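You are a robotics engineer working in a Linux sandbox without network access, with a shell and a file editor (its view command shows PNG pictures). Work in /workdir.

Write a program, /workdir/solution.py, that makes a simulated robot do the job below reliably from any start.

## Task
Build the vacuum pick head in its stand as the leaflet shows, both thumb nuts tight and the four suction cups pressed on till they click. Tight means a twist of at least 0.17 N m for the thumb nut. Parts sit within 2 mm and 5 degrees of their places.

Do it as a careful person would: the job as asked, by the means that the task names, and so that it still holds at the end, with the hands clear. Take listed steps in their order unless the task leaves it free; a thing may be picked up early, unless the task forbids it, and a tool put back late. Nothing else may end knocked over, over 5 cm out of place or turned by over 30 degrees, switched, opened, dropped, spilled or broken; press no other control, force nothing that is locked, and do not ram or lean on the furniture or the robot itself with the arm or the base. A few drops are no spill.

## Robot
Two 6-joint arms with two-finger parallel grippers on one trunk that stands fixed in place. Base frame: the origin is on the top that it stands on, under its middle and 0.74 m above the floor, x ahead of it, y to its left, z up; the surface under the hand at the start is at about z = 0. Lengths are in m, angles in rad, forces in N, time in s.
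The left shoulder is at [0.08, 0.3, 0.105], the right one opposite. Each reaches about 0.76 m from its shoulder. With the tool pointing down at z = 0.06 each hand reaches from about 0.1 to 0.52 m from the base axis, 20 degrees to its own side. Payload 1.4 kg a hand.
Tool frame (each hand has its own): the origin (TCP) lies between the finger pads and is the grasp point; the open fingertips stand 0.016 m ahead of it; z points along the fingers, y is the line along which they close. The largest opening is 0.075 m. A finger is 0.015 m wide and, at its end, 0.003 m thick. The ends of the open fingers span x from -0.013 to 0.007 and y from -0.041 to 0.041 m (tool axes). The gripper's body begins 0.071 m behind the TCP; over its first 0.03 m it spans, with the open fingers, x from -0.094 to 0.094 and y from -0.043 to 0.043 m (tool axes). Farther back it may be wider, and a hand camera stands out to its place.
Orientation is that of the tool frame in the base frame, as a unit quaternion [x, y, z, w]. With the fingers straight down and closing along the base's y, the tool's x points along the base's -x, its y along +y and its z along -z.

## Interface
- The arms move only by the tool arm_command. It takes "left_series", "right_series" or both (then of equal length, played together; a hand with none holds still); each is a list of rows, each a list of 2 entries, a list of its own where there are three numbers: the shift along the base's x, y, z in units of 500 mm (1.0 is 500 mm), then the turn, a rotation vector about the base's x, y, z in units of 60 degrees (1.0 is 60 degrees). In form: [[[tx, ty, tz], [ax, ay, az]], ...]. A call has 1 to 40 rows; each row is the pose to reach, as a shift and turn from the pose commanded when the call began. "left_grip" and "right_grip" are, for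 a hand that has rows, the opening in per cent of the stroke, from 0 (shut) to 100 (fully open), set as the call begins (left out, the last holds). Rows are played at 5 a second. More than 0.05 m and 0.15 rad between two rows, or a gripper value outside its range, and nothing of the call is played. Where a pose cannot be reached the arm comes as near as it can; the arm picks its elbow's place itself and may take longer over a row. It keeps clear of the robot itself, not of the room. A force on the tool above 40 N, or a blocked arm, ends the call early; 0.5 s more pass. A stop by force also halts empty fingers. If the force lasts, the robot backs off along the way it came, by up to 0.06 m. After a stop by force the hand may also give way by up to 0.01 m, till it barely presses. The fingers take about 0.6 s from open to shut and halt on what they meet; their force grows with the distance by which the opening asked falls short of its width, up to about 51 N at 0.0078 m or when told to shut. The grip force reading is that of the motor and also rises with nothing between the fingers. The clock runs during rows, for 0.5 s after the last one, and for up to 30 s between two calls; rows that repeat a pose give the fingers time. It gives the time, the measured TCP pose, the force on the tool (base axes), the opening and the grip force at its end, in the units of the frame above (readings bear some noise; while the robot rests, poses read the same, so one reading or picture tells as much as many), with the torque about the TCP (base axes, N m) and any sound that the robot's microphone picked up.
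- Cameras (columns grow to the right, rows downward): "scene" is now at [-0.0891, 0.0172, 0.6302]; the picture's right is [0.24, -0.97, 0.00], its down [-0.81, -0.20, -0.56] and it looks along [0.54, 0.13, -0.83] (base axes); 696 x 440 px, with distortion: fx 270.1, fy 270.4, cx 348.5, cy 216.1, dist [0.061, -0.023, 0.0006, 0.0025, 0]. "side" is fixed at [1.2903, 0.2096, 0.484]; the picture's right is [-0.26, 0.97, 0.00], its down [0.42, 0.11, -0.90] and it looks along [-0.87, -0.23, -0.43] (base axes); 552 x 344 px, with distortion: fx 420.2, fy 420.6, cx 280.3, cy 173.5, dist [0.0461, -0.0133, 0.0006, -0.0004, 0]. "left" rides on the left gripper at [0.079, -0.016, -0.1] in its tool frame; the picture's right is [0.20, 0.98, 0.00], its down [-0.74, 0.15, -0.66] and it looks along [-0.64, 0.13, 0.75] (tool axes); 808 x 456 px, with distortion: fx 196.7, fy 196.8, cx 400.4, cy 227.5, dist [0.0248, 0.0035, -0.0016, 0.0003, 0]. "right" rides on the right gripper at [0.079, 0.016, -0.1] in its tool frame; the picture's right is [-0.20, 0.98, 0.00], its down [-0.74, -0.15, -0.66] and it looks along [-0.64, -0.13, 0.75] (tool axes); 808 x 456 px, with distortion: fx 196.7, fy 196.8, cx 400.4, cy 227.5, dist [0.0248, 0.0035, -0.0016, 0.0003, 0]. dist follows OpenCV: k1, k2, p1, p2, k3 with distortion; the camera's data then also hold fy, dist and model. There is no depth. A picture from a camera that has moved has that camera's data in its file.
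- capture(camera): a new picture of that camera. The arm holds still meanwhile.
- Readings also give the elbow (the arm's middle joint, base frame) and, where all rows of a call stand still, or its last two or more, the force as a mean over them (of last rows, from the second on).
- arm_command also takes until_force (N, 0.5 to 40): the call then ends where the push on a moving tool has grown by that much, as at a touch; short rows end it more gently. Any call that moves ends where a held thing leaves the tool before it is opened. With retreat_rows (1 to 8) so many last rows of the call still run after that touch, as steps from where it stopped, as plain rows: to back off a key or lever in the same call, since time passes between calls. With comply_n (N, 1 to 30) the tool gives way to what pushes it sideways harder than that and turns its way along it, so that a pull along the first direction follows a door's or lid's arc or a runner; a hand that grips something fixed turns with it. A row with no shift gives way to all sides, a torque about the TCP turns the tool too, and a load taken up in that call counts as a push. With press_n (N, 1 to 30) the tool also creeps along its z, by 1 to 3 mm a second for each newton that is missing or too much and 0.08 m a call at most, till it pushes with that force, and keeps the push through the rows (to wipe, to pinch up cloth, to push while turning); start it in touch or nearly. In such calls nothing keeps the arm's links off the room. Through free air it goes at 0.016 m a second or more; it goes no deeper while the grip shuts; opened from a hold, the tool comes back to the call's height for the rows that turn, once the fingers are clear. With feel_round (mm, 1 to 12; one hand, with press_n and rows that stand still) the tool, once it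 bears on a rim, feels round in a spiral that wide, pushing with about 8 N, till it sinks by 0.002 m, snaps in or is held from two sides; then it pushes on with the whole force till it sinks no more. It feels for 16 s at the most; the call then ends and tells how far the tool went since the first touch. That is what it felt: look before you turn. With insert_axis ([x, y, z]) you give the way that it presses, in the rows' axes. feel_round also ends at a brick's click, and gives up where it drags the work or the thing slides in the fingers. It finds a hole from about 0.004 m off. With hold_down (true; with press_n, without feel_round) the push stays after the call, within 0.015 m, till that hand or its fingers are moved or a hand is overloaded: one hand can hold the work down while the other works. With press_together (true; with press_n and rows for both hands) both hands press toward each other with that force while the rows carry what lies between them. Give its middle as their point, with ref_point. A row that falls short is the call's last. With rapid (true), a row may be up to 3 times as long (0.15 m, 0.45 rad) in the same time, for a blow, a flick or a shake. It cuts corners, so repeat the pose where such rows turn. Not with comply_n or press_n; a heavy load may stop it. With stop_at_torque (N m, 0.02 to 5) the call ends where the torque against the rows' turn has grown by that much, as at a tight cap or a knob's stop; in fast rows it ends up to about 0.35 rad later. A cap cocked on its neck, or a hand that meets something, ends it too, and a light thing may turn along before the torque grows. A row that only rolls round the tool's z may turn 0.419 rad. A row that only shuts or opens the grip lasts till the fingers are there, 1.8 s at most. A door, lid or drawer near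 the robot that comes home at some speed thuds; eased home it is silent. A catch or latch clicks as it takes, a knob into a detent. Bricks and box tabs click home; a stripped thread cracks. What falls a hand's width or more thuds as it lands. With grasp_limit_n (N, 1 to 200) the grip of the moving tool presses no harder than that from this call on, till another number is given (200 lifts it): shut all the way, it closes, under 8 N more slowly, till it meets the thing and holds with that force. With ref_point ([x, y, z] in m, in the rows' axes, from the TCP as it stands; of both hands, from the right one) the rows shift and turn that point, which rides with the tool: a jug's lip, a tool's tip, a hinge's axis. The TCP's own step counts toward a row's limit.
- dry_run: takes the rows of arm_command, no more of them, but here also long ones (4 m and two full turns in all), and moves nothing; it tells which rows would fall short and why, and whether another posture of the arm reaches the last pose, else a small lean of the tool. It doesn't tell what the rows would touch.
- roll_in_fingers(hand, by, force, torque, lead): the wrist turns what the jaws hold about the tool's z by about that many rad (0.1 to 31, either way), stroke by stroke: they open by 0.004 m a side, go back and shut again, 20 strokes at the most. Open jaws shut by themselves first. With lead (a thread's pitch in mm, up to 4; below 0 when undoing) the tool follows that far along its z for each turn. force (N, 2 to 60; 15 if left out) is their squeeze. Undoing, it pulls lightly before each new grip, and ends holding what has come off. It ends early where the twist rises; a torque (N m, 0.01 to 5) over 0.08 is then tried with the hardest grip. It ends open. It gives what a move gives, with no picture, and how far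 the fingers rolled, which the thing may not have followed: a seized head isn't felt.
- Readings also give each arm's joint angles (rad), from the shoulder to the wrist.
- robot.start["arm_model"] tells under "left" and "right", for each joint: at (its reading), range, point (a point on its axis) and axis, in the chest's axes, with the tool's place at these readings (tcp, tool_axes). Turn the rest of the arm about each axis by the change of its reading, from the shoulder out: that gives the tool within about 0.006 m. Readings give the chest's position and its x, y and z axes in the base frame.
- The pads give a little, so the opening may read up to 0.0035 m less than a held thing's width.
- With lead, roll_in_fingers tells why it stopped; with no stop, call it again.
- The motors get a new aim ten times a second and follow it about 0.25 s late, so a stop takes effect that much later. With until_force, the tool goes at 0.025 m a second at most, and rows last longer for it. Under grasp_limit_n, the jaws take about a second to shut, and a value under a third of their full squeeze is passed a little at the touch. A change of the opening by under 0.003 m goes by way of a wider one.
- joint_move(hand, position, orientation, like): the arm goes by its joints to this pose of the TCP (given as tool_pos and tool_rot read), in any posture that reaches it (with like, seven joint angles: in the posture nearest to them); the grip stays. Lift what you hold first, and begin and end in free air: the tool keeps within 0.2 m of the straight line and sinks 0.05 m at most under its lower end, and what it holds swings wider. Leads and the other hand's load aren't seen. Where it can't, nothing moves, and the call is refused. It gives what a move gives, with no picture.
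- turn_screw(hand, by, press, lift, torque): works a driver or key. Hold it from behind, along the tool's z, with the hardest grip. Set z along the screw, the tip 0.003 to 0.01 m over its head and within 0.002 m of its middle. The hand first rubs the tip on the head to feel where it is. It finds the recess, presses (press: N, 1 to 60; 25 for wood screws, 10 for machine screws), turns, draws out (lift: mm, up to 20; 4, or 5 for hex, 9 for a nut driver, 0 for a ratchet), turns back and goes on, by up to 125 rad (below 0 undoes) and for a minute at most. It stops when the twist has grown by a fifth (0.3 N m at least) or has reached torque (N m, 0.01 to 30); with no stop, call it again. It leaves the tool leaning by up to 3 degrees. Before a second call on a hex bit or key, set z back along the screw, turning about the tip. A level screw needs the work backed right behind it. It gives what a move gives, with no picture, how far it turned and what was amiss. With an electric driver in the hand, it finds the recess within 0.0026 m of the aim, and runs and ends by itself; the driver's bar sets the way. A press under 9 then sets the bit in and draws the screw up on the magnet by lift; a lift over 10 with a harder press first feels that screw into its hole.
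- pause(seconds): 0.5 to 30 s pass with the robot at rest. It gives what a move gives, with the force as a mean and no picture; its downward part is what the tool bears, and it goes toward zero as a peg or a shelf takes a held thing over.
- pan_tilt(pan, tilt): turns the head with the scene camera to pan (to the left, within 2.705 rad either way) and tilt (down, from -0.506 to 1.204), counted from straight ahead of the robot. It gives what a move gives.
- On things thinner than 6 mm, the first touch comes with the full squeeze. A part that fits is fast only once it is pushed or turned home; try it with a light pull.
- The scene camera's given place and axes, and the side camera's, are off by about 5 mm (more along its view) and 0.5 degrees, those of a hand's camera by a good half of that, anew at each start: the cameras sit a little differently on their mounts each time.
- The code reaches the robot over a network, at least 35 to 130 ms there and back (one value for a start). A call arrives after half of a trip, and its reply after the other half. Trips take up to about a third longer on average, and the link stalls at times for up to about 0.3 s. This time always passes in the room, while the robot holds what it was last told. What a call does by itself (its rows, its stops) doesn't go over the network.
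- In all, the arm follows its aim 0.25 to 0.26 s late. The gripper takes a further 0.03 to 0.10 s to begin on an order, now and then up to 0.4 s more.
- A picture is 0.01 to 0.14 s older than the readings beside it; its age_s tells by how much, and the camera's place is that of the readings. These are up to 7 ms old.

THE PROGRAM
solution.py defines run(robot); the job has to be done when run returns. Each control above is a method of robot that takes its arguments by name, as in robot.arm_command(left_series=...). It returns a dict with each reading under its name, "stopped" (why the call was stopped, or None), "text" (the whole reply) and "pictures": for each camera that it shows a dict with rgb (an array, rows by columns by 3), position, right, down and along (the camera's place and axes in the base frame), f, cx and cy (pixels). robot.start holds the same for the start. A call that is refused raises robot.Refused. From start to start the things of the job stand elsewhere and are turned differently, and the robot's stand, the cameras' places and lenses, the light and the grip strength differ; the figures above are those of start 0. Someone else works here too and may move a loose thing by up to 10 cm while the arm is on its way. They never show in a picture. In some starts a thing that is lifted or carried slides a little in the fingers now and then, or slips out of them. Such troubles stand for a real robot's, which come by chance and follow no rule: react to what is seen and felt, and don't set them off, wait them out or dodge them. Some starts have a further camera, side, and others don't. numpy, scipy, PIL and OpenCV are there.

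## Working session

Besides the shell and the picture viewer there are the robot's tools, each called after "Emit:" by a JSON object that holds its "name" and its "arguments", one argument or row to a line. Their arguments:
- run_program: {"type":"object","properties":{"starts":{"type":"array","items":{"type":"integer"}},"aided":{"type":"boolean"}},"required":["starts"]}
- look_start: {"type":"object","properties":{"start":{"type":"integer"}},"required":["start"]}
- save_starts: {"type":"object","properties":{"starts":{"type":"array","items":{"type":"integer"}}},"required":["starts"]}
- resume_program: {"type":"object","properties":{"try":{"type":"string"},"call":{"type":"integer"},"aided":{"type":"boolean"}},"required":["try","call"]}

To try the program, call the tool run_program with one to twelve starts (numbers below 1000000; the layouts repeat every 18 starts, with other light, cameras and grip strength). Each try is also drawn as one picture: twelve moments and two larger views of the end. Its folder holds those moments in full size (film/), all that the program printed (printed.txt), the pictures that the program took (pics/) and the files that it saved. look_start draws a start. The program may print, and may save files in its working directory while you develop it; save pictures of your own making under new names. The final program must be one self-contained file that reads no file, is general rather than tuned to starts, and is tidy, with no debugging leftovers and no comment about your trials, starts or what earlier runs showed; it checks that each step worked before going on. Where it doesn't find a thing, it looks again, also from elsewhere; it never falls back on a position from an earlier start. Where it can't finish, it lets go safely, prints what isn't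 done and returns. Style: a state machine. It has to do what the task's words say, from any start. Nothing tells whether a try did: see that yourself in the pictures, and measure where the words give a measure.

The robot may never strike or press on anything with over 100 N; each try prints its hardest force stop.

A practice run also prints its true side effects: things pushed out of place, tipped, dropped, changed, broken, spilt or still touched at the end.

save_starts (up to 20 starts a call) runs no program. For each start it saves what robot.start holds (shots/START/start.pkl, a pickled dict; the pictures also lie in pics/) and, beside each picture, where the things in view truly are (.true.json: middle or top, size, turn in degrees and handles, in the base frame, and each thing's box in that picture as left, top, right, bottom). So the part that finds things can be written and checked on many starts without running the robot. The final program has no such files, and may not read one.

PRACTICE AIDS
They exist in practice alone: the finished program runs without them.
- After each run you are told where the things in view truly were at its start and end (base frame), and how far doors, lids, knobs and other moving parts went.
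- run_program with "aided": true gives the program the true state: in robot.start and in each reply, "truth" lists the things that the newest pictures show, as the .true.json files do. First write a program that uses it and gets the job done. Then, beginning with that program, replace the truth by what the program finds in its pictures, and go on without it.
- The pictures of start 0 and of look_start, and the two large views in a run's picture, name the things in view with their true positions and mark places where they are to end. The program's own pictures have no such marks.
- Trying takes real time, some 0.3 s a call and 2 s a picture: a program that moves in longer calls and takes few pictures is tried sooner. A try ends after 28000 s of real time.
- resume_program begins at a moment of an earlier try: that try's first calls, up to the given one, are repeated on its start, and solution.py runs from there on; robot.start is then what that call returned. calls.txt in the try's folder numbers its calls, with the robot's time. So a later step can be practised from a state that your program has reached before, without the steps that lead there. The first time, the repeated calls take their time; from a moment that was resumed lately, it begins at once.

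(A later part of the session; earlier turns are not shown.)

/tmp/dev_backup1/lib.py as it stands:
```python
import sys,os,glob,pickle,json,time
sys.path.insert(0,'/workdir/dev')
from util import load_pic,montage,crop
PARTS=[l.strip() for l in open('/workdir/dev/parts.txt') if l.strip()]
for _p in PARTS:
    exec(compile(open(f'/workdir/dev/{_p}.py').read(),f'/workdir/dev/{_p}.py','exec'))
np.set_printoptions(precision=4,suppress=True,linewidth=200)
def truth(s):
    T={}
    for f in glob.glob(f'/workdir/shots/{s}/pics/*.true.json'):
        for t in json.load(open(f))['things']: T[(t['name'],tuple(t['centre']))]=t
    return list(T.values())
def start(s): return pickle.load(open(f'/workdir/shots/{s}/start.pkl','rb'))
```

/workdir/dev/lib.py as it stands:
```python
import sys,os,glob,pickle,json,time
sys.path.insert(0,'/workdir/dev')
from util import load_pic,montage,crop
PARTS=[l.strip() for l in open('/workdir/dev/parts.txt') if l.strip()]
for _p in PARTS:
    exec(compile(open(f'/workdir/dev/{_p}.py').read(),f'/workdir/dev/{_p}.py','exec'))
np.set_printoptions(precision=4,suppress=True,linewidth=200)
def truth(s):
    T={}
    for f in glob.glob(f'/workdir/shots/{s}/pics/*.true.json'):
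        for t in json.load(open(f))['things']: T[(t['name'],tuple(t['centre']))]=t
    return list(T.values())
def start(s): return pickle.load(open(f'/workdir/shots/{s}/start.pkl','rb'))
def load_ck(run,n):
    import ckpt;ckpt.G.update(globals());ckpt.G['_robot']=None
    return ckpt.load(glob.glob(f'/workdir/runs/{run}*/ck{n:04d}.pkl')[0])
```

```bash
cd /workdir/runs; grep '===' 024_start15/trace.txt | awk '{printf "%s %s %s %s | ", $2,$3,$4,$5} END {print ""}' | fold -w 220; echo;  grep '===' 024_start11/trace.txt | awk '{printf "%s %s %s %s | ", $2,$3,$4,$5} END {print ""}' | fold -w 220; cat /tmp/m1.txt | tail -2 | cut -c1-300
```

```text
prepare #0 t0 real0 | survey #8 t16 real21 | choose #9 t16 real118 | scout #9 t16 real128 | choose #11 t44 real157 | approach #11 t44 real163 | take #22 t64 real201 | bring #26 t70 real219 | insert #30 t88 real379 | rele
ase #40 t106 real814 | choose #45 t121 real841 | approach #45 t121 real843 | take #54 t148 real882 | bring #58 t157 real902 | insert #62 t173 real931 | release #86 t249 real1112 | choose #91 t261 real1134 | approach #91 
t261 real1136 | take #97 t280 real1162 | bring #101 t320 real1625 | insert #105 t333 real1648 | release #122 t366 real1708 | choose #127 t377 real1728 | approach #127 t377 real1730 | take #133 t395 real1755 | bring #137 
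t405 real1774 | insert #141 t419 real1800 | release #151 t439 real1838 | choose #156 t450 real1858 | approach #156 t450 real1859 | take #173 t487 real1907 | bring #177 t497 real1921 | insert #181 t510 real1942 | release 
#193 t535 real1983 | choose #198 t546 real2001 | approach #198 t546 real2002 | take #210 t575 real2035 | bring #214 t584 real2050 | insert #218 t596 real2071 | release #233 t624 real2121 | choose #238 t636 real2142 | app
roach #238 t636 real2144 | take #244 t656 real2168 | bring #248 t667 real2183 | insert #252 t680 real2202 | release #261 t698 real2234 | choose #266 t709 real2255 | reach_nut #266 t709 real2255 | screw #270 t722 real2272
 | leave_nut #332 t994 real2664 | choose #337 t1007 real2684 | approach #337 t1007 real2686 | take #344 t1032 real2713 | recover #348 t1041 real2728 | recover #350 t1045 real2736 | recover #352 t1050 real2744 | bring #35
4 t1054 real2752 | insert #358 t1064 real2767 | release #365 t1077 real2787 | choose #370 t1087 real2802 | approach #370 t1087 real2805 | take #379 t1110 real2834 | bring #383 t1120 real2848 | insert #387 t1134 real2867 
| recover #439 t1264 real3204 | bring #441 t1269 real3213 | insert #445 t1281 real3235 | release #452 t1294 real3266 | choose #457 t1306 real3285 | reach_nut #457 t1306 real3285 | screw #466 t1327 real3311 | tighten #533
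 t1582 real3813 | leave_nut #555 t1645 real3977 | choose #560 t1652 real3997 | reach_nut #560 t1652 real3997 | tighten #566 t1667 real4021 | leave_nut #579 t1703 real4109 | choose #584 t1710 real4130 | approach #584 t171
0 real4132 | take #594 t1740 real4180 | bring #598 t1750 real4200 | insert #602 t1763 real4230 | press #609 t1779 real4270 | release #609 t1779 real4270 | choose #614 t1790 real4300 | approach #614 t1790 real4302 | take 
#624 t1818 real4347 | bring #628 t1828 real4366 | insert #632 t1841 real4393 | press #644 t1864 real4447 | release #644 t1864 real4447 | choose #649 t1876 real4475 | approach #649 t1876 real4476 | take #655 t1894 real450
5 | bring #659 t1904 real4524 | insert #663 t1916 real4549 | press #669 t1928 real4580 | release #669 t1928 real4580 | choose #674 t1939 real4608 | approach #674 t1939 real4609 | take #682 t1964 real4649 | bring #686 t19
74 real4672 | insert #690 t1988 real4701 | press #701 t2010 real4756 | release #701 t2010 real4756 | choose #706 t2020 real4785 | finish #706 t2020 real4785 | END None #707 t2033 | 

prepare #0 t0 real0 | survey #8 t15 real19 | choose #9 t15 real109 | scout #9 t15 real172 | choose #11 t53 real204 | approach #11 t53 real229 | take #31 t166 real846 | bring #35 t177 real867 | insert #39 t191 real891 | r
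elease #74 t286 real1108 | choose #79 t300 real1130 | approach #79 t300 real1133 | take #86 t323 real1165 | bring #90 t333 real1185 | insert #94 t375 real1635 | release #103 t392 real1667 | choose #108 t403 real1684 | ap
proach #108 t403 real1687 | take #114 t422 real1710 | bring #118 t432 real1728 | insert #122 t444 real1752 | release #139 t479 real1817 | choose #144 t489 real1836 | approach #144 t489 real1838 | take #150 t508 real1862 
| bring #154 t518 real1879 | insert #158 t531 real1901 | release #171 t557 real1941 | choose #176 t568 real1957 | approach #176 t568 real1961 | take #182 t589 real1982 | bring #186 t598 real1997 | insert #190 t613 real20
18 | recover #244 t754 real2233 | bring #246 t759 real2241 | insert #250 t770 real2259 | release #288 t865 real2399 | choose #293 t876 real2414 | approach #293 t876 real2415 | take #303 t899 real2442 | bring #307 t908 re
al2456 | insert #311 t920 real2473 | release #336 t967 real2544 | choose #341 t978 real2561 | approach #341 t978 real2562 | take #349 t1000 real2587 | bring #353 t1009 real2601 | insert #357 t1022 real2618 | release #366
 t1039 real2648 | choose #371 t1050 real2664 | reach_nut #371 t1050 real2664 | screw #376 t1062 real2680 | leave_nut #445 t1344 real3177 | choose #450 t1355 real3204 | approach #450 t1355 real3208 | recover #453 t1374 re
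al3227 | withdraw #454 t1375 real3229 | survey #457 t1382 real3236 | choose #460 t1396 real3255 | approach #460 t1396 real3259 | take #471 t1434 real3299 | bring #475 t1443 real3313 | insert #479 t1458 real3333 | release
 #494 t1486 real3391 | choose #499 t1497 real3413 | reach_nut #499 t1497 real3413 | screw #503 t1507 real3427 | tighten #599 t1852 real4568 | recover #604 t1869 real4615 | withdraw #604 t1869 real4615 | survey #607 t1876
 real4623 | choose #609 t1885 real4638 | reach_nut #609 t1885 real4638 | recover #612 t1903 real4662 | withdraw #612 t1903 real4662 | survey #615 t1914 real4671 | choose #617 t1923 real4686 | reach_nut #617 t1923 real468
6 | recover #619 t1938 real4703 | withdraw #619 t1938 real4703 | survey #622 t1948 real4712 | choose #624 t1956 real4726 | reach_nut #624 t1956 real4726 | recover #627 t1974 real4747 | withdraw #627 t1974 real4747 | surv
ey #630 t1983 real4755 | choose #632 t1992 real4769 | reach_nut #632 t1992 real4769 | recover #635 t2007 real4787 | withdraw #635 t2007 real4787 | survey #638 t2016 real4795 | choose #640 t2025 real4811 | reach_nut #640 
t2025 real4811 | recover #643 t2044 real4834 | withdraw #643 t2044 real4834 | survey #646 t2053 real4842 | choose #648 t2062 real4857 | reach_nut #648 t2062 real4857 | recover #650 t2077 real4874 | withdraw #650 t2077 re
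al4874 | recover #652 t2083 real4879 | withdraw #652 t2083 real4879 | recover #654 t2086 real4884 | withdraw #654 t2086 real4884 | give_up #656 t2090 real4889 | finish #656 t2090 real4889 | END None #657 t2099 | 
7: bal4.7p25[20 4 5]* bal4.7p25[20 4 5]* stl1.7p30 stl1.8p25 stl1.8p15 stl1.6p15 pll2.5p35[0 0 3] nul2.6p0 Tlp5:170 nul3.0p-5 Tlp5:170 Tlp5:170 cul1.5p10 cul1.7p10 cul1.6p10 cul2.1p10 END finish cpu39 move860 looks158
8: bal5.6p35[20 4 5]* bal5.6p35[20 4 5]* stl1.8p20 stl2.0p20 stl1.9p20 stl1.9p30 pll2.3p25[0 0 3] nul2.0p10 Tlp5:170 nul2.0p15 Tlp10:170 Tlp5:170 cul1.7p15 cul1.8p15 cul1.8p10 cul1.7p10 END finish cpu40 move831 looks155
```

View /workdir/runs/024_start11/film.png

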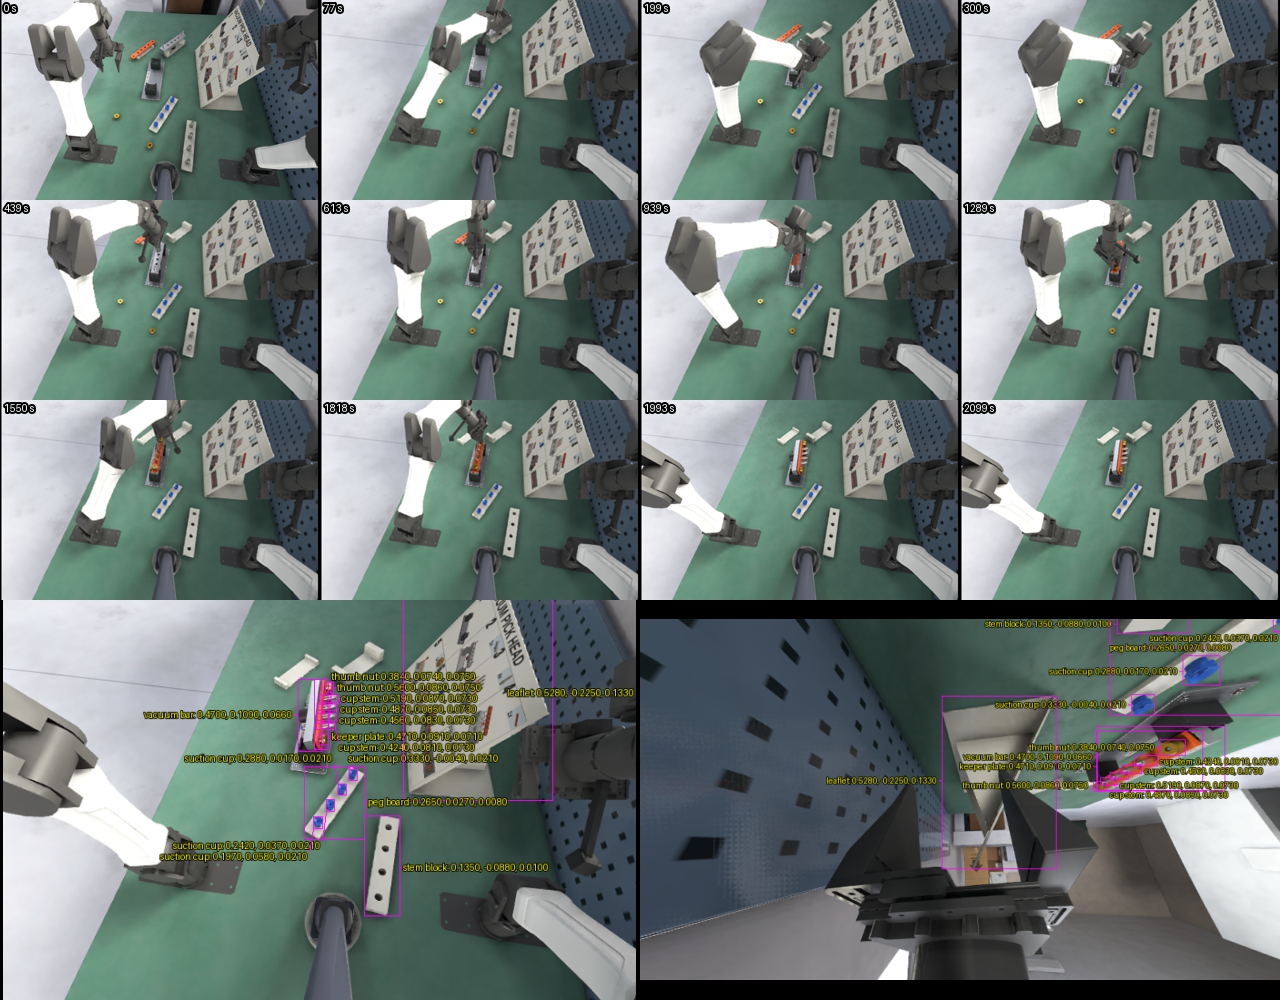

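```bash
cd /workdir/runs; awk '/=== screw #503/,/=== withdraw #604/' 024_start11/trace.txt | grep -v "miss\[" | cut -c1-210 | tail -75; grep strokes 024_start11/trace.txt | head -3
```

```text
  #556 t1700 l n17 p[553.8 105.5 106.2] dq[-264 10 -8 1 -1204 -1934] lag[-5 20 -2 12 -17 -24] F[-11 1 -0] w22.9 {'stop_at_torque': 0.2}
   stroke True 109 3.71
  #557 t1702 l n1 p[552.7 105.9 104.0] dq[-0 6 -4 10 -2 -10] lag[-5 14 2 2 -15 -14] F[-10 2 -4] w33.8 {'grasp_limit_n': 200}
  #558 t1707 l n17 p[549.6 96.2 104.2] dq[266 -16 27 -24 1207 1940] lag[4 26 -26 26 15 20] F[-10 8 -4] w33.8
  #559 t1709 l n2 p[550.2 96.5 110.7] dq[-0 -1 -22 14 3 -8] lag[4 -30 7 1 14 -11] F[-2 3 -4] w33.8
      nudge[0.2 -1.0 -3.1] -> [0.9 -0.7 3.5] [0.1 -0.3 -0.5]
  #560 t1710 l n2 p[549.3 97.0 108.0] dq[-0 -1 10 0 2 26] lag[3 -22 12 1 14 12] F[8 -5 3] w33.8
      nudge[0.9 -0.7 3.5] -> [-0.1 -0.2 0.8] [-0.1 -0.3 0.5]
  #561 t1714 l n5 p[549.3 96.9 108.0] dq[0 -1 1 -1 0 3] lag[3 -22 11 1 14 8] F[8 -6 2] w23.1 {'grasp_limit_n': 20}
  #562 t1720 l n17 p[553.4 106.1 105.5] dq[-266 5 4 -10 -1210 -1953] lag[-6 21 -15 20 -19 -25] F[-10 1 -1] w23.1 {'stop_at_torque': 0.2}
   stroke True 110 3.33
  #563 LOOK l True sup0.79 z2.4 jump[-0.7 0.0 0.0][0.0 -0.3 -0.6] pl0.9 st0.8 st0.8 st0.7 ba0.8 nu0.9 cpu1.0
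      sees nut s0.91 at[554.1 100.1 82.0] up[-0.2 0.2] yaw179.8 x[-0.3 0.2 0.4 1.6 0.8 -0.0] true[558 105 90] yaw111.0 tilt0 err[-3.9 -4.8 -0.0]
  #564 t1724 l n1 p[552.8 106.0 105.4] dq[-1 5 -8 6 -3 -2] lag[-5 21 -14 15 -15 -10] F[-10 1 -3] w34.1 {'grasp_limit_n': 200}
  #565 t1729 l n17 p[550.8 98.3 105.9] dq[262 -1 -5 -2 1207 1944] lag[8 22 -12 17 16 22] F[-10 8 -4] w34.1
  #566 t1732 l n5 p[551.4 97.6 107.2] dq[2 13 -28 20 5 12] lag[6 9 17 -4 11 10] F[-4 3 1] w22.8 {'grasp_limit_n': 20}
  #567 t1739 l n17 p[553.8 103.8 105.7] dq[-262 -17 46 -39 -1218 -1942] lag[-5 27 -21 29 -9 -22] F[-12 0 -1] w22.7 {'stop_at_torque': 0.2}
   stroke True 110 2.97
  #568 t1740 l n1 p[550.8 104.7 105.3] dq[-0 2 -6 20 -2 -9] lag[-5 24 -15 9 -7 -12] F[-6 1 -1] w33.5 {'grasp_limit_n': 200}
  #569 t1745 l n17 p[550.2 96.3 104.5] dq[264 0 -2 -8 1215 1946] lag[5 23 -17 20 16 16] F[-9 7 -4] w33.5
  #570 t1748 l n5 p[549.5 96.6 104.9] dq[1 5 -12 14 5 10] lag[4 18 -5 6 11 6] F[-3 4 0] w23.4 {'grasp_limit_n': 20}
  #571 t1754 l n17 p[553.4 105.5 103.4] dq[-266 -4 19 -21 -1211 -1946] lag[-5 23 -19 24 -16 -24] F[-11 1 -0] w23.5 {'stop_at_torque': 0.2}
   stroke True 110 2.59
  #572 t1756 l n1 p[552.8 105.8 103.3] dq[-0 0 -1 6 -2 -12] lag[-5 22 -18 19 -14 -12] F[-9 1 -3] w34.1 {'grasp_limit_n': 200}
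  #573 t1761 l n17 p[549.7 97.5 102.7] dq[264 -5 7 -7 1208 1943] lag[6 26 -28 26 16 19] F[-11 9 -5] w34.1
  #574 t1763 l n2 p[548.8 97.5 106.1] dq[1 -2 -11 14 2 10] lag[4 -30 -4 1 10 4] F[-0 0 -4] w34.1
      nudge[0.2 0.1 -3.4] -> [-0.8 0.2 -0.0] [-0.1 0.1 0.1]
  #575 t1766 l n5 p[547.8 95.9 110.0] dq[4 -12 8 -5 0 2] lag[0 -19 -11 6 10 3] F[1 1 -1] w22.9 {'grasp_limit_n': 20}
  #576 t1772 l n17 p[552.8 106.8 107.1] dq[-270 10 -2 -5 -1208 -1937] lag[-3 30 -20 21 -16 -29] F[-10 0 -0] w22.9 {'stop_at_torque': 0.2}
   stroke True 109 2.21
  #577 LOOK l True sup0.80 z2.0 jump[-0.6 0.8 0.3][0.1 -0.1 -0.2] pl0.9 st0.8 st0.8 st0.8 ba0.9 nu0.9 cpu1.3
      sees nut s0.91 at[554.1 100.2 80.9] up[-0.2 0.3] yaw179.8 x[-0.2 0.2 0.5 1.9 0.9 -0.0] true[558 105 89] yaw149.0 tilt0 err[-3.9 -4.7 -0.1]
  #578 t1776 l n1 p[553.2 108.0 103.8] dq[-2 11 -7 5 -3 -15] lag[-2 23 -20 18 -14 -9] F[-12 1 -4] w33.4 {'grasp_limit_n': 200}
  #579 t1781 l n17 p[549.8 95.9 103.1] dq[270 -1 -0 -6 1206 1948] lag[4 23 -20 22 18 18] F[-10 8 -4] w33.4
  #580 t1783 l n2 p[550.7 95.6 113.8] dq[2 -3 -33 24 11 18] lag[1 -28 20 -3 13 2] F[8 -3 3] w33.4
      nudge[0.2 -1.6 -2.8] -> [1.4 -1.9 8.0] [-0.5 -1.0 0.5]
  #581 t1785 l n2 p[549.7 97.2 102.2] dq[1 19 8 -0 8 -7] lag[0 22 1 19 11 -15] F[-1 0 2] w33.4
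      nudge[1.4 -1.9 8.0] -> [0.2 -0.0 -3.6] [0.7 0.1 0.5]
  #582 t1788 l n5 p[549.6 97.4 100.5] dq[-0 -0 7 -5 -0 -4] lag[0 22 -7 24 11 -11] F[0 -1 3] w23.2 {'grasp_limit_n': 20}
  #583 t1796 l n17 p[553.2 106.1 99.5] dq[-268 -19 42 -36 -1221 -1948] lag[-6 25 -41 36 -18 -21] F[-12 1 -5] w23.1 {'stop_at_torque': 0.2}
   stroke True 110 1.91
  #584 t1798 l n1 p[552.6 106.5 100.6] dq[-1 0 -5 10 -4 -14] lag[-5 25 -36 26 -15 -7] F[-9 0 -4] w34.2 {'grasp_limit_n': 200}
  #585 t1803 l n17 p[550.6 95.6 104.0] dq[266 1 -17 2 1206 1953] lag[4 24 -19 25 18 18] F[-6 5 -2] w34.2
  #586 t1804 l n2 p[551.6 96.3 113.9] dq[-0 -0 -35 26 9 14] lag[4 -28 22 0 14 8] F[3 -1 1] w34.2
      nudge[1.1 -1.9 -1.5] -> [2.3 -1.2 8.5] [-0.5 -1.0 0.3]
  #587 t1806 l n2 p[549.4 97.9 102.9] dq[0 20 2 11 2 0] lag[3 21 8 13 11 8] F[-1 2 2] w34.2
      nudge[2.3 -1.2 8.5] -> [-0.3 0.6 -2.5] [0.5 0.5 0.4]
  #588 t1810 l n5 p[548.8 97.6 101.0] dq[2 1 7 -2 5 6] lag[0 20 1 15 5 2] F[6 -4 6] w23.2 {'grasp_limit_n': 20}
  #589 t1818 l n17 p[553.2 106.7 100.3] dq[-267 -1 5 -10 -1213 -1962] lag[-6 3 6 -3 -23 -14] F[-13 2 -5] w22.8 {'stop_at_torque': 0.2}
   stroke True 110 1.53
  #590 t1820 l n1 p[553.9 106.5 102.0] dq[-3 0 -5 0 -9 -2] lag[-4 3 11 -4 -14 -12] F[-6 -1 -1] w34.1 {'grasp_limit_n': 200}
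  #591 t1825 l n17 p[551.2 96.5 103.7] dq[265 -14 16 -18 1204 1943] lag[6 18 -7 16 20 20] F[-10 8 -4] w34.1
  #592 t1828 l n5 p[550.0 97.6 104.1] dq[1 -0 -2 10 7 12] lag[6 18 -5 7 13 8] F[-0 0 1] w22.7 {'grasp_limit_n': 20}
  #593 t1834 l n17 p[553.5 104.9 102.8] dq[-262 -3 15 -19 -1206 -1934] lag[-7 22 -14 22 -18 -31] F[-12 1 -1] w22.7 {'stop_at_torque': 0.2}
   stroke True 109 1.15
  #594 LOOK l True sup0.79 z2.0 jump[-0.5 0.0 -0.2][0.0 -0.1 -0.3] pl0.9 st0.8 st0.8 st0.7 ba1.0 nu0.8 cpu1.3
      sees nut s0.83 at[554.1 100.2 79.7] up[-0.2 0.3] yaw179.8 x[-0.2 0.2 0.5 2.4 1.0 -0.0] true[558 105 88] yaw-179.0 tilt0 err[-3.9 -4.7 -0.3]
  #595 t1838 l n1 p[553.6 104.7 102.8] dq[-2 4 -8 4 -3 -6] lag[-6 21 -12 19 -15 -17] F[-4 1 -1] w33.7 {'grasp_limit_n': 200}
  #596 t1843 l n17 p[549.9 97.6 102.2] dq[262 -11 18 -10 1208 1934] lag[6 29 -31 30 15 22] F[-4 5 -1] w33.7
  #597 t1846 l n5 p[549.1 97.0 102.6] dq[2 2 -6 9 1 14] lag[4 28 -25 20 14 8] F[-7 5 1] w23.2 {'grasp_limit_n': 20}
  #598 t1852 l n16 p[552.4 105.5 101.5] dq[-251 -100 195 -195 -1134 -1747] lag[-6 18 -11 16 -19 -28] F[-9 0 -0] w23.2 {'stop_at_torque': 0.2}
   stroke True 100 0.8
  #599 LOOK l True sup0.77 z2.8 jump[-0.5 0.2 -0.3][-0.2 0.0 -0.1] pl0.8 st0.9 st0.8 st0.7 ba0.9 nu0.8 cpu1.2
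      sees nut s0.76 at[554.1 100.2 79.3] up[-0.2 0.3] yaw179.8 x[-0.2 0.2 0.4 2.7 1.1 -0.0] true[558 105 87] yaw81.0 tilt0 err[-3.9 -4.7 0.3]
=== tighten #599 t1852 real4568
  #600 t1856 l n1 p[552.6 105.3 102.3] dq[-1 8 -18 13 -5 -10] lag[-5 14 1 4 -15 -11] F[-13 2 -3] w34.1 {'grasp_limit_n': 200}
  #601 t1861 l n16 p[524.9 102.7 99.1] dq[263 87 -177 279 1124 1711] lag[-6 36 -30 -75 32 58] F[-8 5 2] w34.3
  #602 t1863 l n2 p[525.0 102.9 99.2] dq[-1 0 -0 2 3 12] lag[-20 26 -15 -116 42 47] F[-12 4 -1] w34.2
      nudge[-26.0 5.8 -5.4] -> [-25.8 6.0 -5.3] [3.1 5.9 -2.4]
  #603 t1865 l n2 p[524.7 102.8 99.1] dq[-1 -0 0 2 -0 7] lag[-28 26 -16 -124 48 48] F[-16 6 -1] w34.2
      nudge[-25.8 6.0 -5.3] -> [-26.1 6.0 -5.3] [2.9 5.9 -2.1]
  #604 t1869 l n5 p[558.9 102.9 107.0] dq[-25 16 -26 -114 35 43] lag[-3 10 10 -10 13 5] F[-7 5 -1] w0.0 {'grasp_limit_n': 20}
tighten: the fingers don't hold the part as they should
=== recover #604 t1869 real4615
=== withdraw #604 t1869 real4615
strokes left 10 58 -112 -2
strokes left 40 33 -77 -17
strokes left 40 33 -77 13
```

```bash
cd /workdir/dev; cat mock.py | head -120; cat p_survey.py
```

```text
# a kinematic stand-in for the robot: finds Python errors and planning failures without the simulator
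exec(open('/workdir/dev/lib.py').read());exec(open('/workdir/dev/fake.py').read())
import traceback
VERB='-v' in sys.argv
_p=print
def print(*a,**k):
    if VERB or not str(a[0]).startswith((' ','seated','nut at','carry','strokes')): _p(*a,**k)
    elif a[0]=='carry': _p(f'{a[1][:2]}{a[2][0]}{a[3]:.1f}p{a[5]}'+(f'{a[4]}'.replace('.','').replace('  ',' ')+'*'*(not a[7]) +(f'SHIFT(was {a[9]})' if a[8]=='Shift' else '') if a[1] in('bar','plate') else ''),end=' ')
    elif a[0]=='strokes': _p(f'T{a[1][0]}p{a[2]}:{a[3]-a[4]}',end=' ')
ROWS=[0,0]
def send(self,aims,width=None,**o):
    ROWS[0]+=len(aims)+3
    w=self.world;w.reply={'text':'snap','stopped':None};w.heard='snap'*(STATE[0]=='press')
    if width is not None: self.width=width if width>0 else (JOB.carry.grasp.width if STATE[0]=='take' else JOB.carry.pinch.width if STATE[0]=='shift' else .023)
    self.aim=aims[-1];return True
def follow(self,path,hold=2,learn=True,effort=None,width=None,**o):
    self.send(list(path)+[path[-1]]*hold,width)
    if STATE[0] in('insert','press') and effort is not None:
        old=self.q;self.q=path[-1];d=JOB.heights().min()
        if d<0: self.q=self.joints_to(shifted(self.pose(),-d*UP),0)
    elif 'stop_at_torque' in o and JOB.clearance()<0: return False
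    elif effort is None or STATE[0]=='shift': self.q=path[-1]
    return True
def look(self,*a,**k): ROWS[1]+=1;return True
Job.recover=lambda s:None;Hand.send=send;Hand.follow=follow;World.look=look;Hand.take_command=lambda s:None
for s in [int(a) for a in sys.argv[1:] if a!='-v']:
    w=fake_world(s);w.robot.Refused=KeyError;JOB=Job.__new__(Job);r=FakeRobot();r.start=start(s);Job.__init__(JOB,r);JOB.world=w;t=time.time();ROWS[:]=0,0
    for h in w.hands.values(): h.q=PARKED[h.side].copy();h.aim=h.q
    STATE=['choose'];_p(s,end=': ')
    try:
        while STATE[0]: last=STATE[0];STATE[0]=JOB.step(STATE[0])
    except Exception: traceback.print_exc()
    _p('END',last,f'cpu{time.time()-t:.0f} move{ROWS[0]/5:.0f} looks{ROWS[1]}',flush=True)

# ---------------------------------------------------------------- finding things in the head camera's picture

CELL = 0.004
SURE = 1.35         # of a find, out of 2
GRID_X, GRID_Y = np.arange(-0.2, 1.05, CELL), np.arange(-0.7, 0.85, CELL)


def patch(x0, x1, y0, y1):
    return np.mgrid[x0:x1 + 0.1:2.0, y0:y1 + 0.1:2.0].reshape(2, -1).T


def frame(length, width):
    points = patch(-length, length, -width, width)
    return points[(np.abs(points) > (length - 5, width - 5)).any(1)]


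def spots(places, length, width):
    return np.vstack([patch(x - length, x + length, -width, width) for x in places])


def look_of(kind, loads):
    """Points (mm) of a thing that bears these loads, their height, the colour expected there and its weight."""
    stored = [local[0, 3] / MM for _, local in loads] or STORED
    return {
        "leaflet": [(patch(-200, 200, -88, -78), 27, "pale", 1), (patch(-200, 200, -32, -22), 133, "pale", 1),
                    (patch(-200, 200, 24, 34), 243, "pale", 1), (patch(-200, 200, -125, -108), 0, "pale", -1.5),
                    (patch(-200, 200, 50, 60), 290, "pale", -1), (spots((-230, 230), 8, 6) + (0, -60), 70, "pale", -1)],
        "stand": [(spots((-91, 91), 16, 22), 50, "dark", 2), (patch(-30, 30, -20, 20), 8, "dark", -0.5),
                  (frame(131, 41), 8, "green", -1), (frame(148, 58), 0, "green", 1)],
        "plate rest": [(on_load(frame(100, 13), loads), 21, "orange", 2), (on_load(frame(114, 27), loads), 21, "orange", -1)],
        "board": [(spots(stored, 5, 5), 25, "blue", 2), (frame(97, 17), 10, "pale", 1), (frame(114, 34), 0, "green", 1),
                  (spots((-50, 0, 50), 3, 3), 25, "blue", -0.5)],
        "block": [(frame(97, 17), 20, "pale", 2), (frame(118, 38), 10, "green", 1.5), (spots(STORED, 5, 5), 35, "blue", -0.7)],
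        "bar rest": [(on_load(frame(100, 15), loads), 56, colour, weight) for colour, weight in (("green", -1), ("dark", -0.5), ("orange", -0.5))]
        + [(frame(82, 27), 15, "green", -1), (frame(125, 50), 30, "green", 1.5)],
        "nut": [(frame(9, 9), 12, "brass", 1), (frame(9, 9), 12, "green", -1.5), (frame(25, 25), 6, "green", 1.5)],
    }[kind]


def on_load(points, loads):
    return points @ loads[0][1][:2, :2].T + loads[0][1][:2, 3] / MM if loads else points


def colour_maps(view):
    """How much each pixel is (1) or isn't (-1) of each colour; 0 where the view is blind."""
    red, green, blue = np.log(cv2.GaussianBlur(view.rgb, (0, 0), 0.6) + 8).transpose(2, 0, 1)
    warm, cold = red - green, blue - green
    table = (warm < -0.12) & (cold < 0.03) & (view.blind == 0)
    if table.sum() < 100:
        table = view.blind == 0
    light = (red + green + blue) / 3
    light = light - np.median(light[table])
    off_table = warm - 0.55 * np.median(warm[table])
    levels = {"green": np.minimum(-off_table, 0.12 - cold) / 0.05, "orange": np.minimum(off_table - 0.25, warm - cold - 0.2) / 0.1,
              "blue": np.minimum(cold - 0.33, -warm + 0.05) / 0.1,
              "brass": np.minimum(np.maximum(warm - cold - 0.15, red - 5.4), off_table) / 0.08,
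              "dark": np.minimum(-light - 0.2, 0.3 - cold) / 0.15,
              "pale": np.minimum(np.minimum(light + 0.1, off_table), 0.3 - np.abs(warm - cold)) / 0.08}
    return {name: np.where(view.blind == 0, np.clip(level, -1, 1), 0).astype(np.float32) for name, level in levels.items()}


class Overview:
    """A picture of the table, laid flat at whatever height is asked for.

    camera_of(x) gives the camera's pose, which depends on the errors in the given slots of the belief."""

    def __init__(self, view, camera_of, slots, x):
        self.view, self.camera_of, self.slots, self.camera = view, camera_of, slots, camera_of(x)
        self.colours, self.pixels = colour_maps(view), {}

    def flat(self, colour, height):
        if height not in self.pixels:
            x, y = np.meshgrid(GRID_X, GRID_Y, indexing="ij")
            points = apply(inverse(self.camera), np.stack([x, y, np.full(x.shape, height * MM)], -1))
            self.pixels[height] = np.where(points[..., 2:] > 0.05, self.view.project(points), -9).astype(np.float32)
        return cv2.remap(self.colours[colour], self.pixels[height], None, cv2.INTER_LINEAR)

    def candidates(self, kind, loads, near):
        """The three places (score, x, y, yaw) that look most like this thing, anywhere or near a pose."""
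        probes = look_of(kind, loads)
        maps = [self.flat(colour, height) for _, height, colour, _ in probes]
        size = int(max(np.linalg.norm(points, axis=1).max() for points, *_ in probes) * MM / CELL) + 2
        yaws = np.arange(0, 360 if kind == "leaflet" else 180, 6) * DEG if near is None else yaw_of(near) + np.arange(-84, 90, 6) * DEG
        best, best_yaw = np.full(maps[0].shape, -9.0), np.zeros(maps[0].shape)
        for yaw in yaws[:1] if kind == "nut" else yaws:
            score = 0
            for (points, _, _, weight), image in zip(probes, maps):
                kernel = np.zeros((2 * size + 1,) * 2, np.float32)
                cells = (points @ rot_z(yaw)[:2, :2].T * MM / CELL).round().astype(int) + size
                np.add.at(kernel, tuple(cells.T), weight / len(cells))
                score = score + cv2.filter2D(image, -1, kernel, borderType=cv2.BORDER_CONSTANT)
            best_yaw[score > best] = yaw
            best = np.maximum(best, score)
        if near is not None:
            best[np.hypot(GRID_X[:, None] - near[0, 3], GRID_Y - near[1, 3]) > 0.2] = -9
        for _ in range(3):
            i, j = np.unravel_index(best.argmax(), best.shape)
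            yield best[i, j] / sum(abs(p[3]) for p in probes), GRID_X[i], GRID_Y[j], best_yaw[i, j]
            cv2.circle(best, (int(j), int(i)), 6 if kind == "nut" else 15, -9, -1)

    def find(self, kind, loads, near=None):
        """How sure it is, by its colours and its outline, that the thing stands at the likeliest pose, and that pose."""
        items, back, found = [(kind, pose()), *loads], inverse(self.camera), []
        spread = (0.015, 0.015, 0.06) if kind == "leaflet" else (0.006, 0.006, 0.05 * (kind != "nut"))
        for score, *guess in self.candidates(kind, loads, near):
            fit = Fit(self.view, [SHAPES[k] for k, _ in items], lambda v: [back @ flat_pose(*v) @ T for _, T in items],
                      np.array(guess), np.diag(np.square(spread)))
            support = fit.support()[0]
            found.append((score + (0.3 + 0.4 * support if kind == "nut" else support), flat_pose(*fit.x)))
        return max(found, key=lambda item: item[0])

    def slopes(self, T, x):
        """How the pose of a thing that was found at T goes with the errors of the camera's pose."""
        own, slopes = inverse(self.camera) @ T, np.zeros((6, len(self.slots)))
        for k, slot in enumerate(self.slots):
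            camera = self.camera_of(x + 1e-4 * (np.arange(len(x)) == slot))
            seen = camera @ own
            sight = seen[:3, 3] - camera[:3, 3]
            slopes[:3, k] = apply(inverse(T), seen[:3, 3] - sight * (seen[2, 3] - T[2, 3]) / sight[2]) * 1e4
            slopes[5, k] = wrap(yaw_of(seen) - yaw_of(T)) * 1e4
        return slopes

    def cover(self, shape, T):
        """Takes a thing that has been found out of the search for the others."""
        for lo, hi in shape.boxes + [((x - r, y - r, z0), (x + r, y + r, z1)) for x, y, z0, z1, r in shape.cylinders]:
            corners = apply(inverse(self.camera) @ T, list(product(*zip(lo, hi))))
            if corners[:, 2].min() > 0.02:
                self.view.hide(corners, 0)
        for image in self.colours.values():
            image[self.view.blind > 0] = 0
```

```bash
cd /workdir/dev; cat p_fit.py p_view.py; cat t_survey2.py | head -40; cat lib.py
```

```text
# ---------------------------------------------------------------- fitting shapes to pictures

class Outline:
    """The visible edge points of some shapes in a view, and how they move with the unknowns.

    poses_of(x) gives the pose of every shape in the camera's frame. Only the shapes
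    listed in `used` give points; all of them can hide points."""

    def __init__(self, view, shapes, poses_of, x, used, groups):
        self.view, self.poses_of = view, poses_of
        poses = poses_of(x)
        back = [inverse(T) for T in poses]
        own, ahead, owner = [np.zeros((0, 3))], [np.zeros((0, 3))], [np.zeros(0, int)]
        for k in used:
            points, tangents, facing = shapes[k].outline(back[k][:3, 3])
            keep = facing & view.shows(apply(poses[k], points))
            own.append(points[keep])
            ahead.append(points[keep] + tangents[keep] * shapes[k].spacing)
            owner.append(np.full(keep.sum(), k))
        self.own, self.owner = np.vstack(own), np.concatenate(owner)
        seen = self.in_camera(poses)
        step = view.project(self.in_camera(poses, np.vstack(ahead))) - view.project(seen)
        length = np.linalg.norm(step, axis=1)
        keep = length > 0.15
        group = np.asarray(groups)[self.owner]
        for k, shape in enumerate(shapes):
            grow = np.where(group == groups[k], -0.5 * MM, 1.2 * MM)
            for amount in np.unique(grow):
                some = keep & (grow == amount)
                keep[some] = ~shape.hides(back[k][:3, 3], apply(back[k], seen[some]), amount)
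        self.own, self.owner = self.own[keep], self.owner[keep]
        self.normals = step[keep][:, ::-1] * (1, -1) / length[keep, None]
        self.share = np.minimum(length[keep] / 3, 1)

    def in_camera(self, poses, points=None):
        T = np.asarray(poses)[self.owner]
        return np.einsum("nij,nj->ni", T[:, :3, :3], self.own if points is None else points) + T[:, :3, 3]

    def pixels(self, x):
        return self.view.project(self.in_camera(self.poses_of(x)))

    def slopes(self, x, basis):
        """Pixel shift of each point per unit of each column of the basis."""
        at = self.pixels(x)
        return np.stack([(self.pixels(x + 1e-4 * b) - at) * 1e4 for b in basis.T], -1)


def search_outline(outline, x, basis, rng):
    """Coarse search for the mix of the basis' columns that lays the outline on the picture's edges."""
    view = outline.view
    some = rng.choice(len(outline.own), 260, p=outline.share / outline.share.sum())
    at, slopes = outline.pixels(x)[some], outline.slopes(x, basis)[some]
    layer = (np.arctan2(outline.normals[some, 1], outline.normals[some, 0]) * 8 / np.pi).round().astype(int) % 8
    _, spread, modes = np.linalg.svd(slopes.reshape(-1, slopes.shape[2]) / np.sqrt(len(some)), full_matrices=False)
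    modes, spread = modes[spread > 0.3], spread[spread > 0.3]
    if not len(modes):
        return np.zeros(basis.shape[1])
    slopes = (slopes @ modes.T).astype(np.float32)
    best = np.zeros((1, len(modes)))
    stages = [(5.0, np.inf, 5000), (3.0, 4.0, 2500), (3.0, 2.0, 2000), (1.5, 1.5, 2000), (1.5, 0.7, 1500)]
    if spread[0] < 5:
        stages = [(3.0, np.inf, 1500)] + stages[3:]
    for blur, pixels, count in stages:
        jitter = rng.standard_normal((count, len(modes))) * np.minimum(1.2, pixels / spread)
        tries = np.vstack([best, best[rng.integers(len(best), size=count)] + jitter])
        uv = at + (tries.astype(np.float32) @ slopes.reshape(-1, len(modes)).T).reshape(len(tries), -1, 2) + 0.5
        u, v = np.clip(uv[..., 0], 0, view.width - 1).astype(int), np.clip(uv[..., 1], 0, view.height - 1).astype(int)
        score = view.edge_maps(blur)[layer, v, u].mean(1)
        score = score / max(score.max(), 1e-6) - 0.006 * (tries ** 2).sum(1)
        best = tries[np.argsort(-score)[:40 if blur > 2 else 15]]
    return best[0] @ modes


class Fit:
    """Fits unknowns x, with a prior mean and covariance, so that shapes lie on a view's edges.

    `active` lists the unknowns that the poses depend on; the others follow by their correlation."""

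    def __init__(self, view, shapes, poses_of, mean, cov, used=None, groups=None, active=None, seed=0):
        used = range(len(shapes)) if used is None else used
        groups = [0] * len(shapes) if groups is None else groups
        active = np.arange(len(mean)) if active is None else active
        size, axes = np.linalg.eigh(cov[np.ix_(active, active)])
        full = cov[:, active] @ axes[:, size > 1e-10] / np.sqrt(size[size > 1e-10])
        self.x, self.cov, self.surprise = np.array(mean, float), cov, 0.0
        self.owner, self.share, self.found = np.zeros(0, int), np.zeros(0), np.zeros(0, bool)
        outline = Outline(view, shapes, poses_of, self.x, used, groups)
        if len(outline.own) < 6:
            return
        slopes = outline.slopes(self.x, full)
        _, spread, modes = np.linalg.svd(slopes.reshape(-1, full.shape[1]), full_matrices=False)
        basis = full @ modes[spread > 0.05].T
        if not basis.shape[1]:
            basis = full @ modes[:1].T
        mix = search_outline(outline, self.x, basis, np.random.default_rng(seed))
        information = np.eye(len(mix))
        for reach in (4.0, 2.5, 1.5):
            self.x = mean + basis @ mix
            outline = Outline(view, shapes, poses_of, self.x, used, groups)
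            if len(outline.own) < 6:
                return
            self.pixels = outline.pixels(self.x)
            offsets, strengths = view.edges_across(self.pixels, outline.normals, reach + 0.5)
            clear = strengths ** 2 / (strengths ** 2 + 30) * np.sqrt(strengths / (strengths.max(1, keepdims=True) + 1e-6))
            slopes = np.einsum("nk,nkj->nj", outline.normals, outline.slopes(self.x, basis))
            start, rows = mix.copy(), np.arange(len(offsets))
            for width in reach * np.array([1, 0.85, 0.7, 0.6, 0.6]):
                gaps = offsets - (slopes @ (mix - start))[:, None]
                weights = clear * np.maximum(1 - (gaps / (1.5 * width)) ** 2, 0) ** 2
                pick = weights.argmax(1)
                self.gaps, self.weights = gaps[rows, pick], weights[rows, pick] * outline.share / 0.7 ** 2
                information = np.eye(len(mix)) + (slopes.T * self.weights) @ slopes
                mix = mix + np.linalg.solve(information, slopes.T @ (self.weights * self.gaps) - mix)
        self.x = mean + basis @ mix
        self.cov = cov - basis @ (np.eye(len(mix)) - np.linalg.inv(information)) @ basis.T
        self.surprise = norm(mix)
        self.outline, self.owner, self.share = outline, outline.owner, outline.share
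        self.targets = self.pixels + outline.normals * offsets[rows, pick][:, None]
        self.found = (np.abs(self.gaps) < 1.0) & (strengths[rows, pick] > 3.5)

    def support(self, shapes=None):
        """The share of these shapes' visible outline that lies on edges, and how many points that is."""
        some = np.ones(len(self.owner), bool) if shapes is None else np.isin(self.owner, shapes)
        found = self.share[some & self.found].sum()
        return found / max(self.share[some].sum(), 1e-6), found


# ---------------------------------------------------------------- pictures

DIRECTIONS = np.array([d / norm(d) for d in np.mgrid[-1:2, -1:2, -1:2].reshape(3, -1).T if d.any()])


class View:
    """One picture with its camera."""

    def __init__(self, picture):
        self.rgb = np.ascontiguousarray(np.asarray(picture["rgb"])[:, :, :3]).astype(np.float32)
        self.height, self.width = self.rgb.shape[:2]
        self.focal = np.array([picture["f"], picture.get("fy", picture["f"])], float)
        self.centre = np.array([picture["cx"], picture["cy"]], float)
        self.dist = np.array(picture.get("dist", np.zeros(5)), float)
        axes = np.column_stack([picture["right"], picture["down"], picture["along"]])
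        u, _, vt = np.linalg.svd(axes)
        self.told = pose(u @ vt, picture["position"])
        self.blind = np.zeros((self.height, self.width), np.uint8)
        soft = cv2.GaussianBlur(self.rgb, (0, 0), 0.6)
        grey = soft.mean(2, keepdims=True)
        self.colours = np.ascontiguousarray((grey + 1.5 * (soft - grey)) / np.sqrt(3), np.float32)
        self.maps = {}

    def project(self, points):
        """Pixels of points in the camera's frame."""
        depth = np.maximum(points[..., 2], 1e-3)
        x, y = np.clip(points[..., 0] / depth, -3, 3), np.clip(points[..., 1] / depth, -3, 3)
        k1, k2, p1, p2, k3 = self.dist
        r2 = x * x + y * y
        rim = np.minimum(r2, 1.2 * ((self.width / 2) ** 2 + (self.height / 2) ** 2) / self.focal[0] ** 2)
        radial = 1 + rim * (k1 + rim * (k2 + rim * k3))
        u = x * radial + 2 * p1 * x * y + p2 * (r2 + 2 * x * x)
        v = y * radial + p1 * (r2 + 2 * y * y) + 2 * p2 * x * y
        return np.stack([u, v], -1) * self.focal + self.centre

    def rays(self, pixels):
        """Lines of sight in the camera's frame, one metre deep."""
        K = np.array([[self.focal[0], 0, self.centre[0]], [0, self.focal[1], self.centre[1]], [0, 0, 1]])
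        flat = cv2.undistortPoints(np.array(pixels, float).reshape(-1, 1, 2), K, self.dist).reshape(-1, 2)
        return np.c_[flat, np.ones(len(flat))]

    def shows(self, points, border=4):
        uv = self.project(points)
        inside = (points[:, 2] > 0.02) & (uv > border).all(1) & (uv < (self.width - border, self.height - border)).all(1)
        at = np.where(inside[:, None], uv, 0).round().astype(int)
        return inside & (self.blind[at[:, 1], at[:, 0]] == 0)

    def hide(self, points, margin):
        """Makes the view blind over the hull of these points (camera frame)."""
        hull = cv2.convexHull(self.project(points).round().astype(np.int32))
        cv2.fillConvexPoly(self.blind, hull, 1)
        if margin:
            cv2.polylines(self.blind, [hull], True, 1, 2 * margin)

    def hide_balls(self, balls):
        """Makes the view blind over these balls (camera frame)."""
        for ball in balls[balls[:, 2] > balls[:, 3] + 0.02]:
            self.hide(ball[:3] + ball[3] * DIRECTIONS, 0)

    def sample(self, image, pixels):
        pixels = np.asarray(pixels, np.float32)
        return cv2.remap(image, pixels[..., 0], pixels[..., 1], cv2.INTER_LINEAR, borderMode=cv2.BORDER_REPLICATE)

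    def edges_across(self, pixels, normals, reach):
        """Offsets and strengths of the four clearest edges along each normal."""
        steps = np.arange(-np.ceil(reach) - 1.5, np.ceil(reach) + 1.6, 0.5)
        line = pixels[:, None] + steps[None, :, None] * normals[:, None]
        along = normals[:, None, ::-1] * (1, -1)
        profile = sum(self.sample(self.colours, line + t * along) for t in (-1, 0, 1)) / 3
        slope = np.linalg.norm(profile[:, 2:] - profile[:, :-2], axis=2)
        slope[:, 1:-1] = (slope[:, :-2] + 2 * slope[:, 1:-1] + slope[:, 2:]) / 4
        left, middle, right = slope[:, :-2], slope[:, 1:-1], slope[:, 2:]
        strength = np.where((middle > left) & (middle >= right), middle, 0)
        offset = steps[2:-2] + 0.25 * (left - right) / np.minimum(left - 2 * middle + right, -1e-6)
        best = np.argsort(-strength, axis=1)[:, :4]
        return np.take_along_axis(offset, best, 1), np.take_along_axis(strength, best, 1)

    def edge_maps(self, blur):
        """For each of eight directions, how clear an edge with that normal lies near each pixel."""
        if blur not in self.maps:
            gx = cv2.Sobel(self.colours, cv2.CV_32F, 1, 0, scale=1 / 8)
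            gy = cv2.Sobel(self.colours, cv2.CV_32F, 0, 1, scale=1 / 8)
            xx, xy, yy = (gx * gx).sum(2), (gx * gy).sum(2), (gy * gy).sum(2)
            size = np.sqrt(xx + yy)
            clear = size ** 2 / (size ** 2 + 30) * size / (cv2.dilate(size, np.ones((5, 5))) + 1e-3)
            angle = np.arctan2(2 * xy, xx - yy)
            layers = [clear * np.maximum(np.cos(angle - k * np.pi / 4), 0) ** 3 for k in range(8)]
            self.maps[blur] = np.stack([cv2.GaussianBlur(m.astype(np.float32), (0, 0), blur) for m in layers])
        return self.maps[blur]


exec(open('/workdir/dev/lib.py').read())
NAME={'leaflet':'leaflet','plate rest':'keeper plate','bar rest':'vacuum bar','block':'stem block','board':'peg board','nut':'thumb nut','stand':'x'}
R={};jobs=[]
if sys.argv[1]=='runs':
  for d in sorted(glob.glob('/workdir/runs/02[01]_*')+glob.glob('/workdir/runs/019_*')):
    f=sorted(glob.glob(d+'/pics/*scene.png'));L=pickle.load(open(d+'/log.pkl','rb'))
    jobs.append((int(d.split('start')[1]),load_pic(f[-1]),[l[3] for l in L if l[1]=='pan_tilt'][0],None))
else:
  for s in sorted(int(x) for x in os.listdir('/workdir/shots'))[int(sys.argv[1])::2]:
    if os.path.exists(f'/workdir/shots/{s}/start.pkl'): d=start(s);jobs.append((s,d['pictures']['scene'],d,json.load(open(f'/workdir/shots/{s}/pics/000_scene.true.json'))['things']))
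for s,p,rep,seen in jobs:
    view=View(p);TT=truth(s%18)
    for side in SIDE: view.hide_balls(moved_balls(inverse(view.told),np.vstack(arm_balls(side,np.delete(rep[side+'_joint angles'],2),.075))))
    view.hide_balls(moved_balls(inverse(view.told),MAST_BALLS));o=Overview(view,lambda x:view.told,[],None)
    for kind in ("leaflet", "stand", "plate rest", "board", "block", "bar rest", "nut","nut"):
        sure,T=o.find(kind,LOADS[kind]);e=[norm(T[:2,3]-t['centre'][:2]) for t in TT if t['name']==NAME[kind]]
        ok=(min(e)<.045) if e else sure>1.3
        R.setdefault(kind+(' ok' if ok else ' WRONG'),[]).append((round(sure,2),s))
        if ok or kind=='leaflet':
            for k,L in [(kind,pose())]+LOADS[kind]: o.cover(SHAPES[k],T@L)
    for kind in ("stand", "plate rest", "board", "block", "bar rest", "nut"): R.setdefault(kind+' WRONG',[]).append((round(o.find(kind,LOADS[kind])[0],2),s))
for k,v in sorted(R.items()): print(k,len(v),' '.join(f'{a}({b})' for a,b in sorted(v,reverse='WRONG' in k)[:6]))
import sys,os,glob,pickle,json,time
sys.path.insert(0,'/workdir/dev')
from util import load_pic,montage,crop
PARTS=[l.strip() for l in open('/workdir/dev/parts.txt') if l.strip()]
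for _p in PARTS:
    exec(compile(open(f'/workdir/dev/{_p}.py').read(),f'/workdir/dev/{_p}.py','exec'))
np.set_printoptions(precision=4,suppress=True,linewidth=200)
def truth(s):
    T={}
    for f in glob.glob(f'/workdir/shots/{s}/pics/*.true.json'):
        for t in json.load(open(f))['things']: T[(t['name'],tuple(t['centre']))]=t
    return list(T.values())
def start(s): return pickle.load(open(f'/workdir/shots/{s}/start.pkl','rb'))
def load_ck(run,n):
    import ckpt;ckpt.G.update(globals());ckpt.G['_robot']=None
    return ckpt.load(glob.glob(f'/workdir/runs/{run}*/ck{n:04d}.pkl')[0])
```

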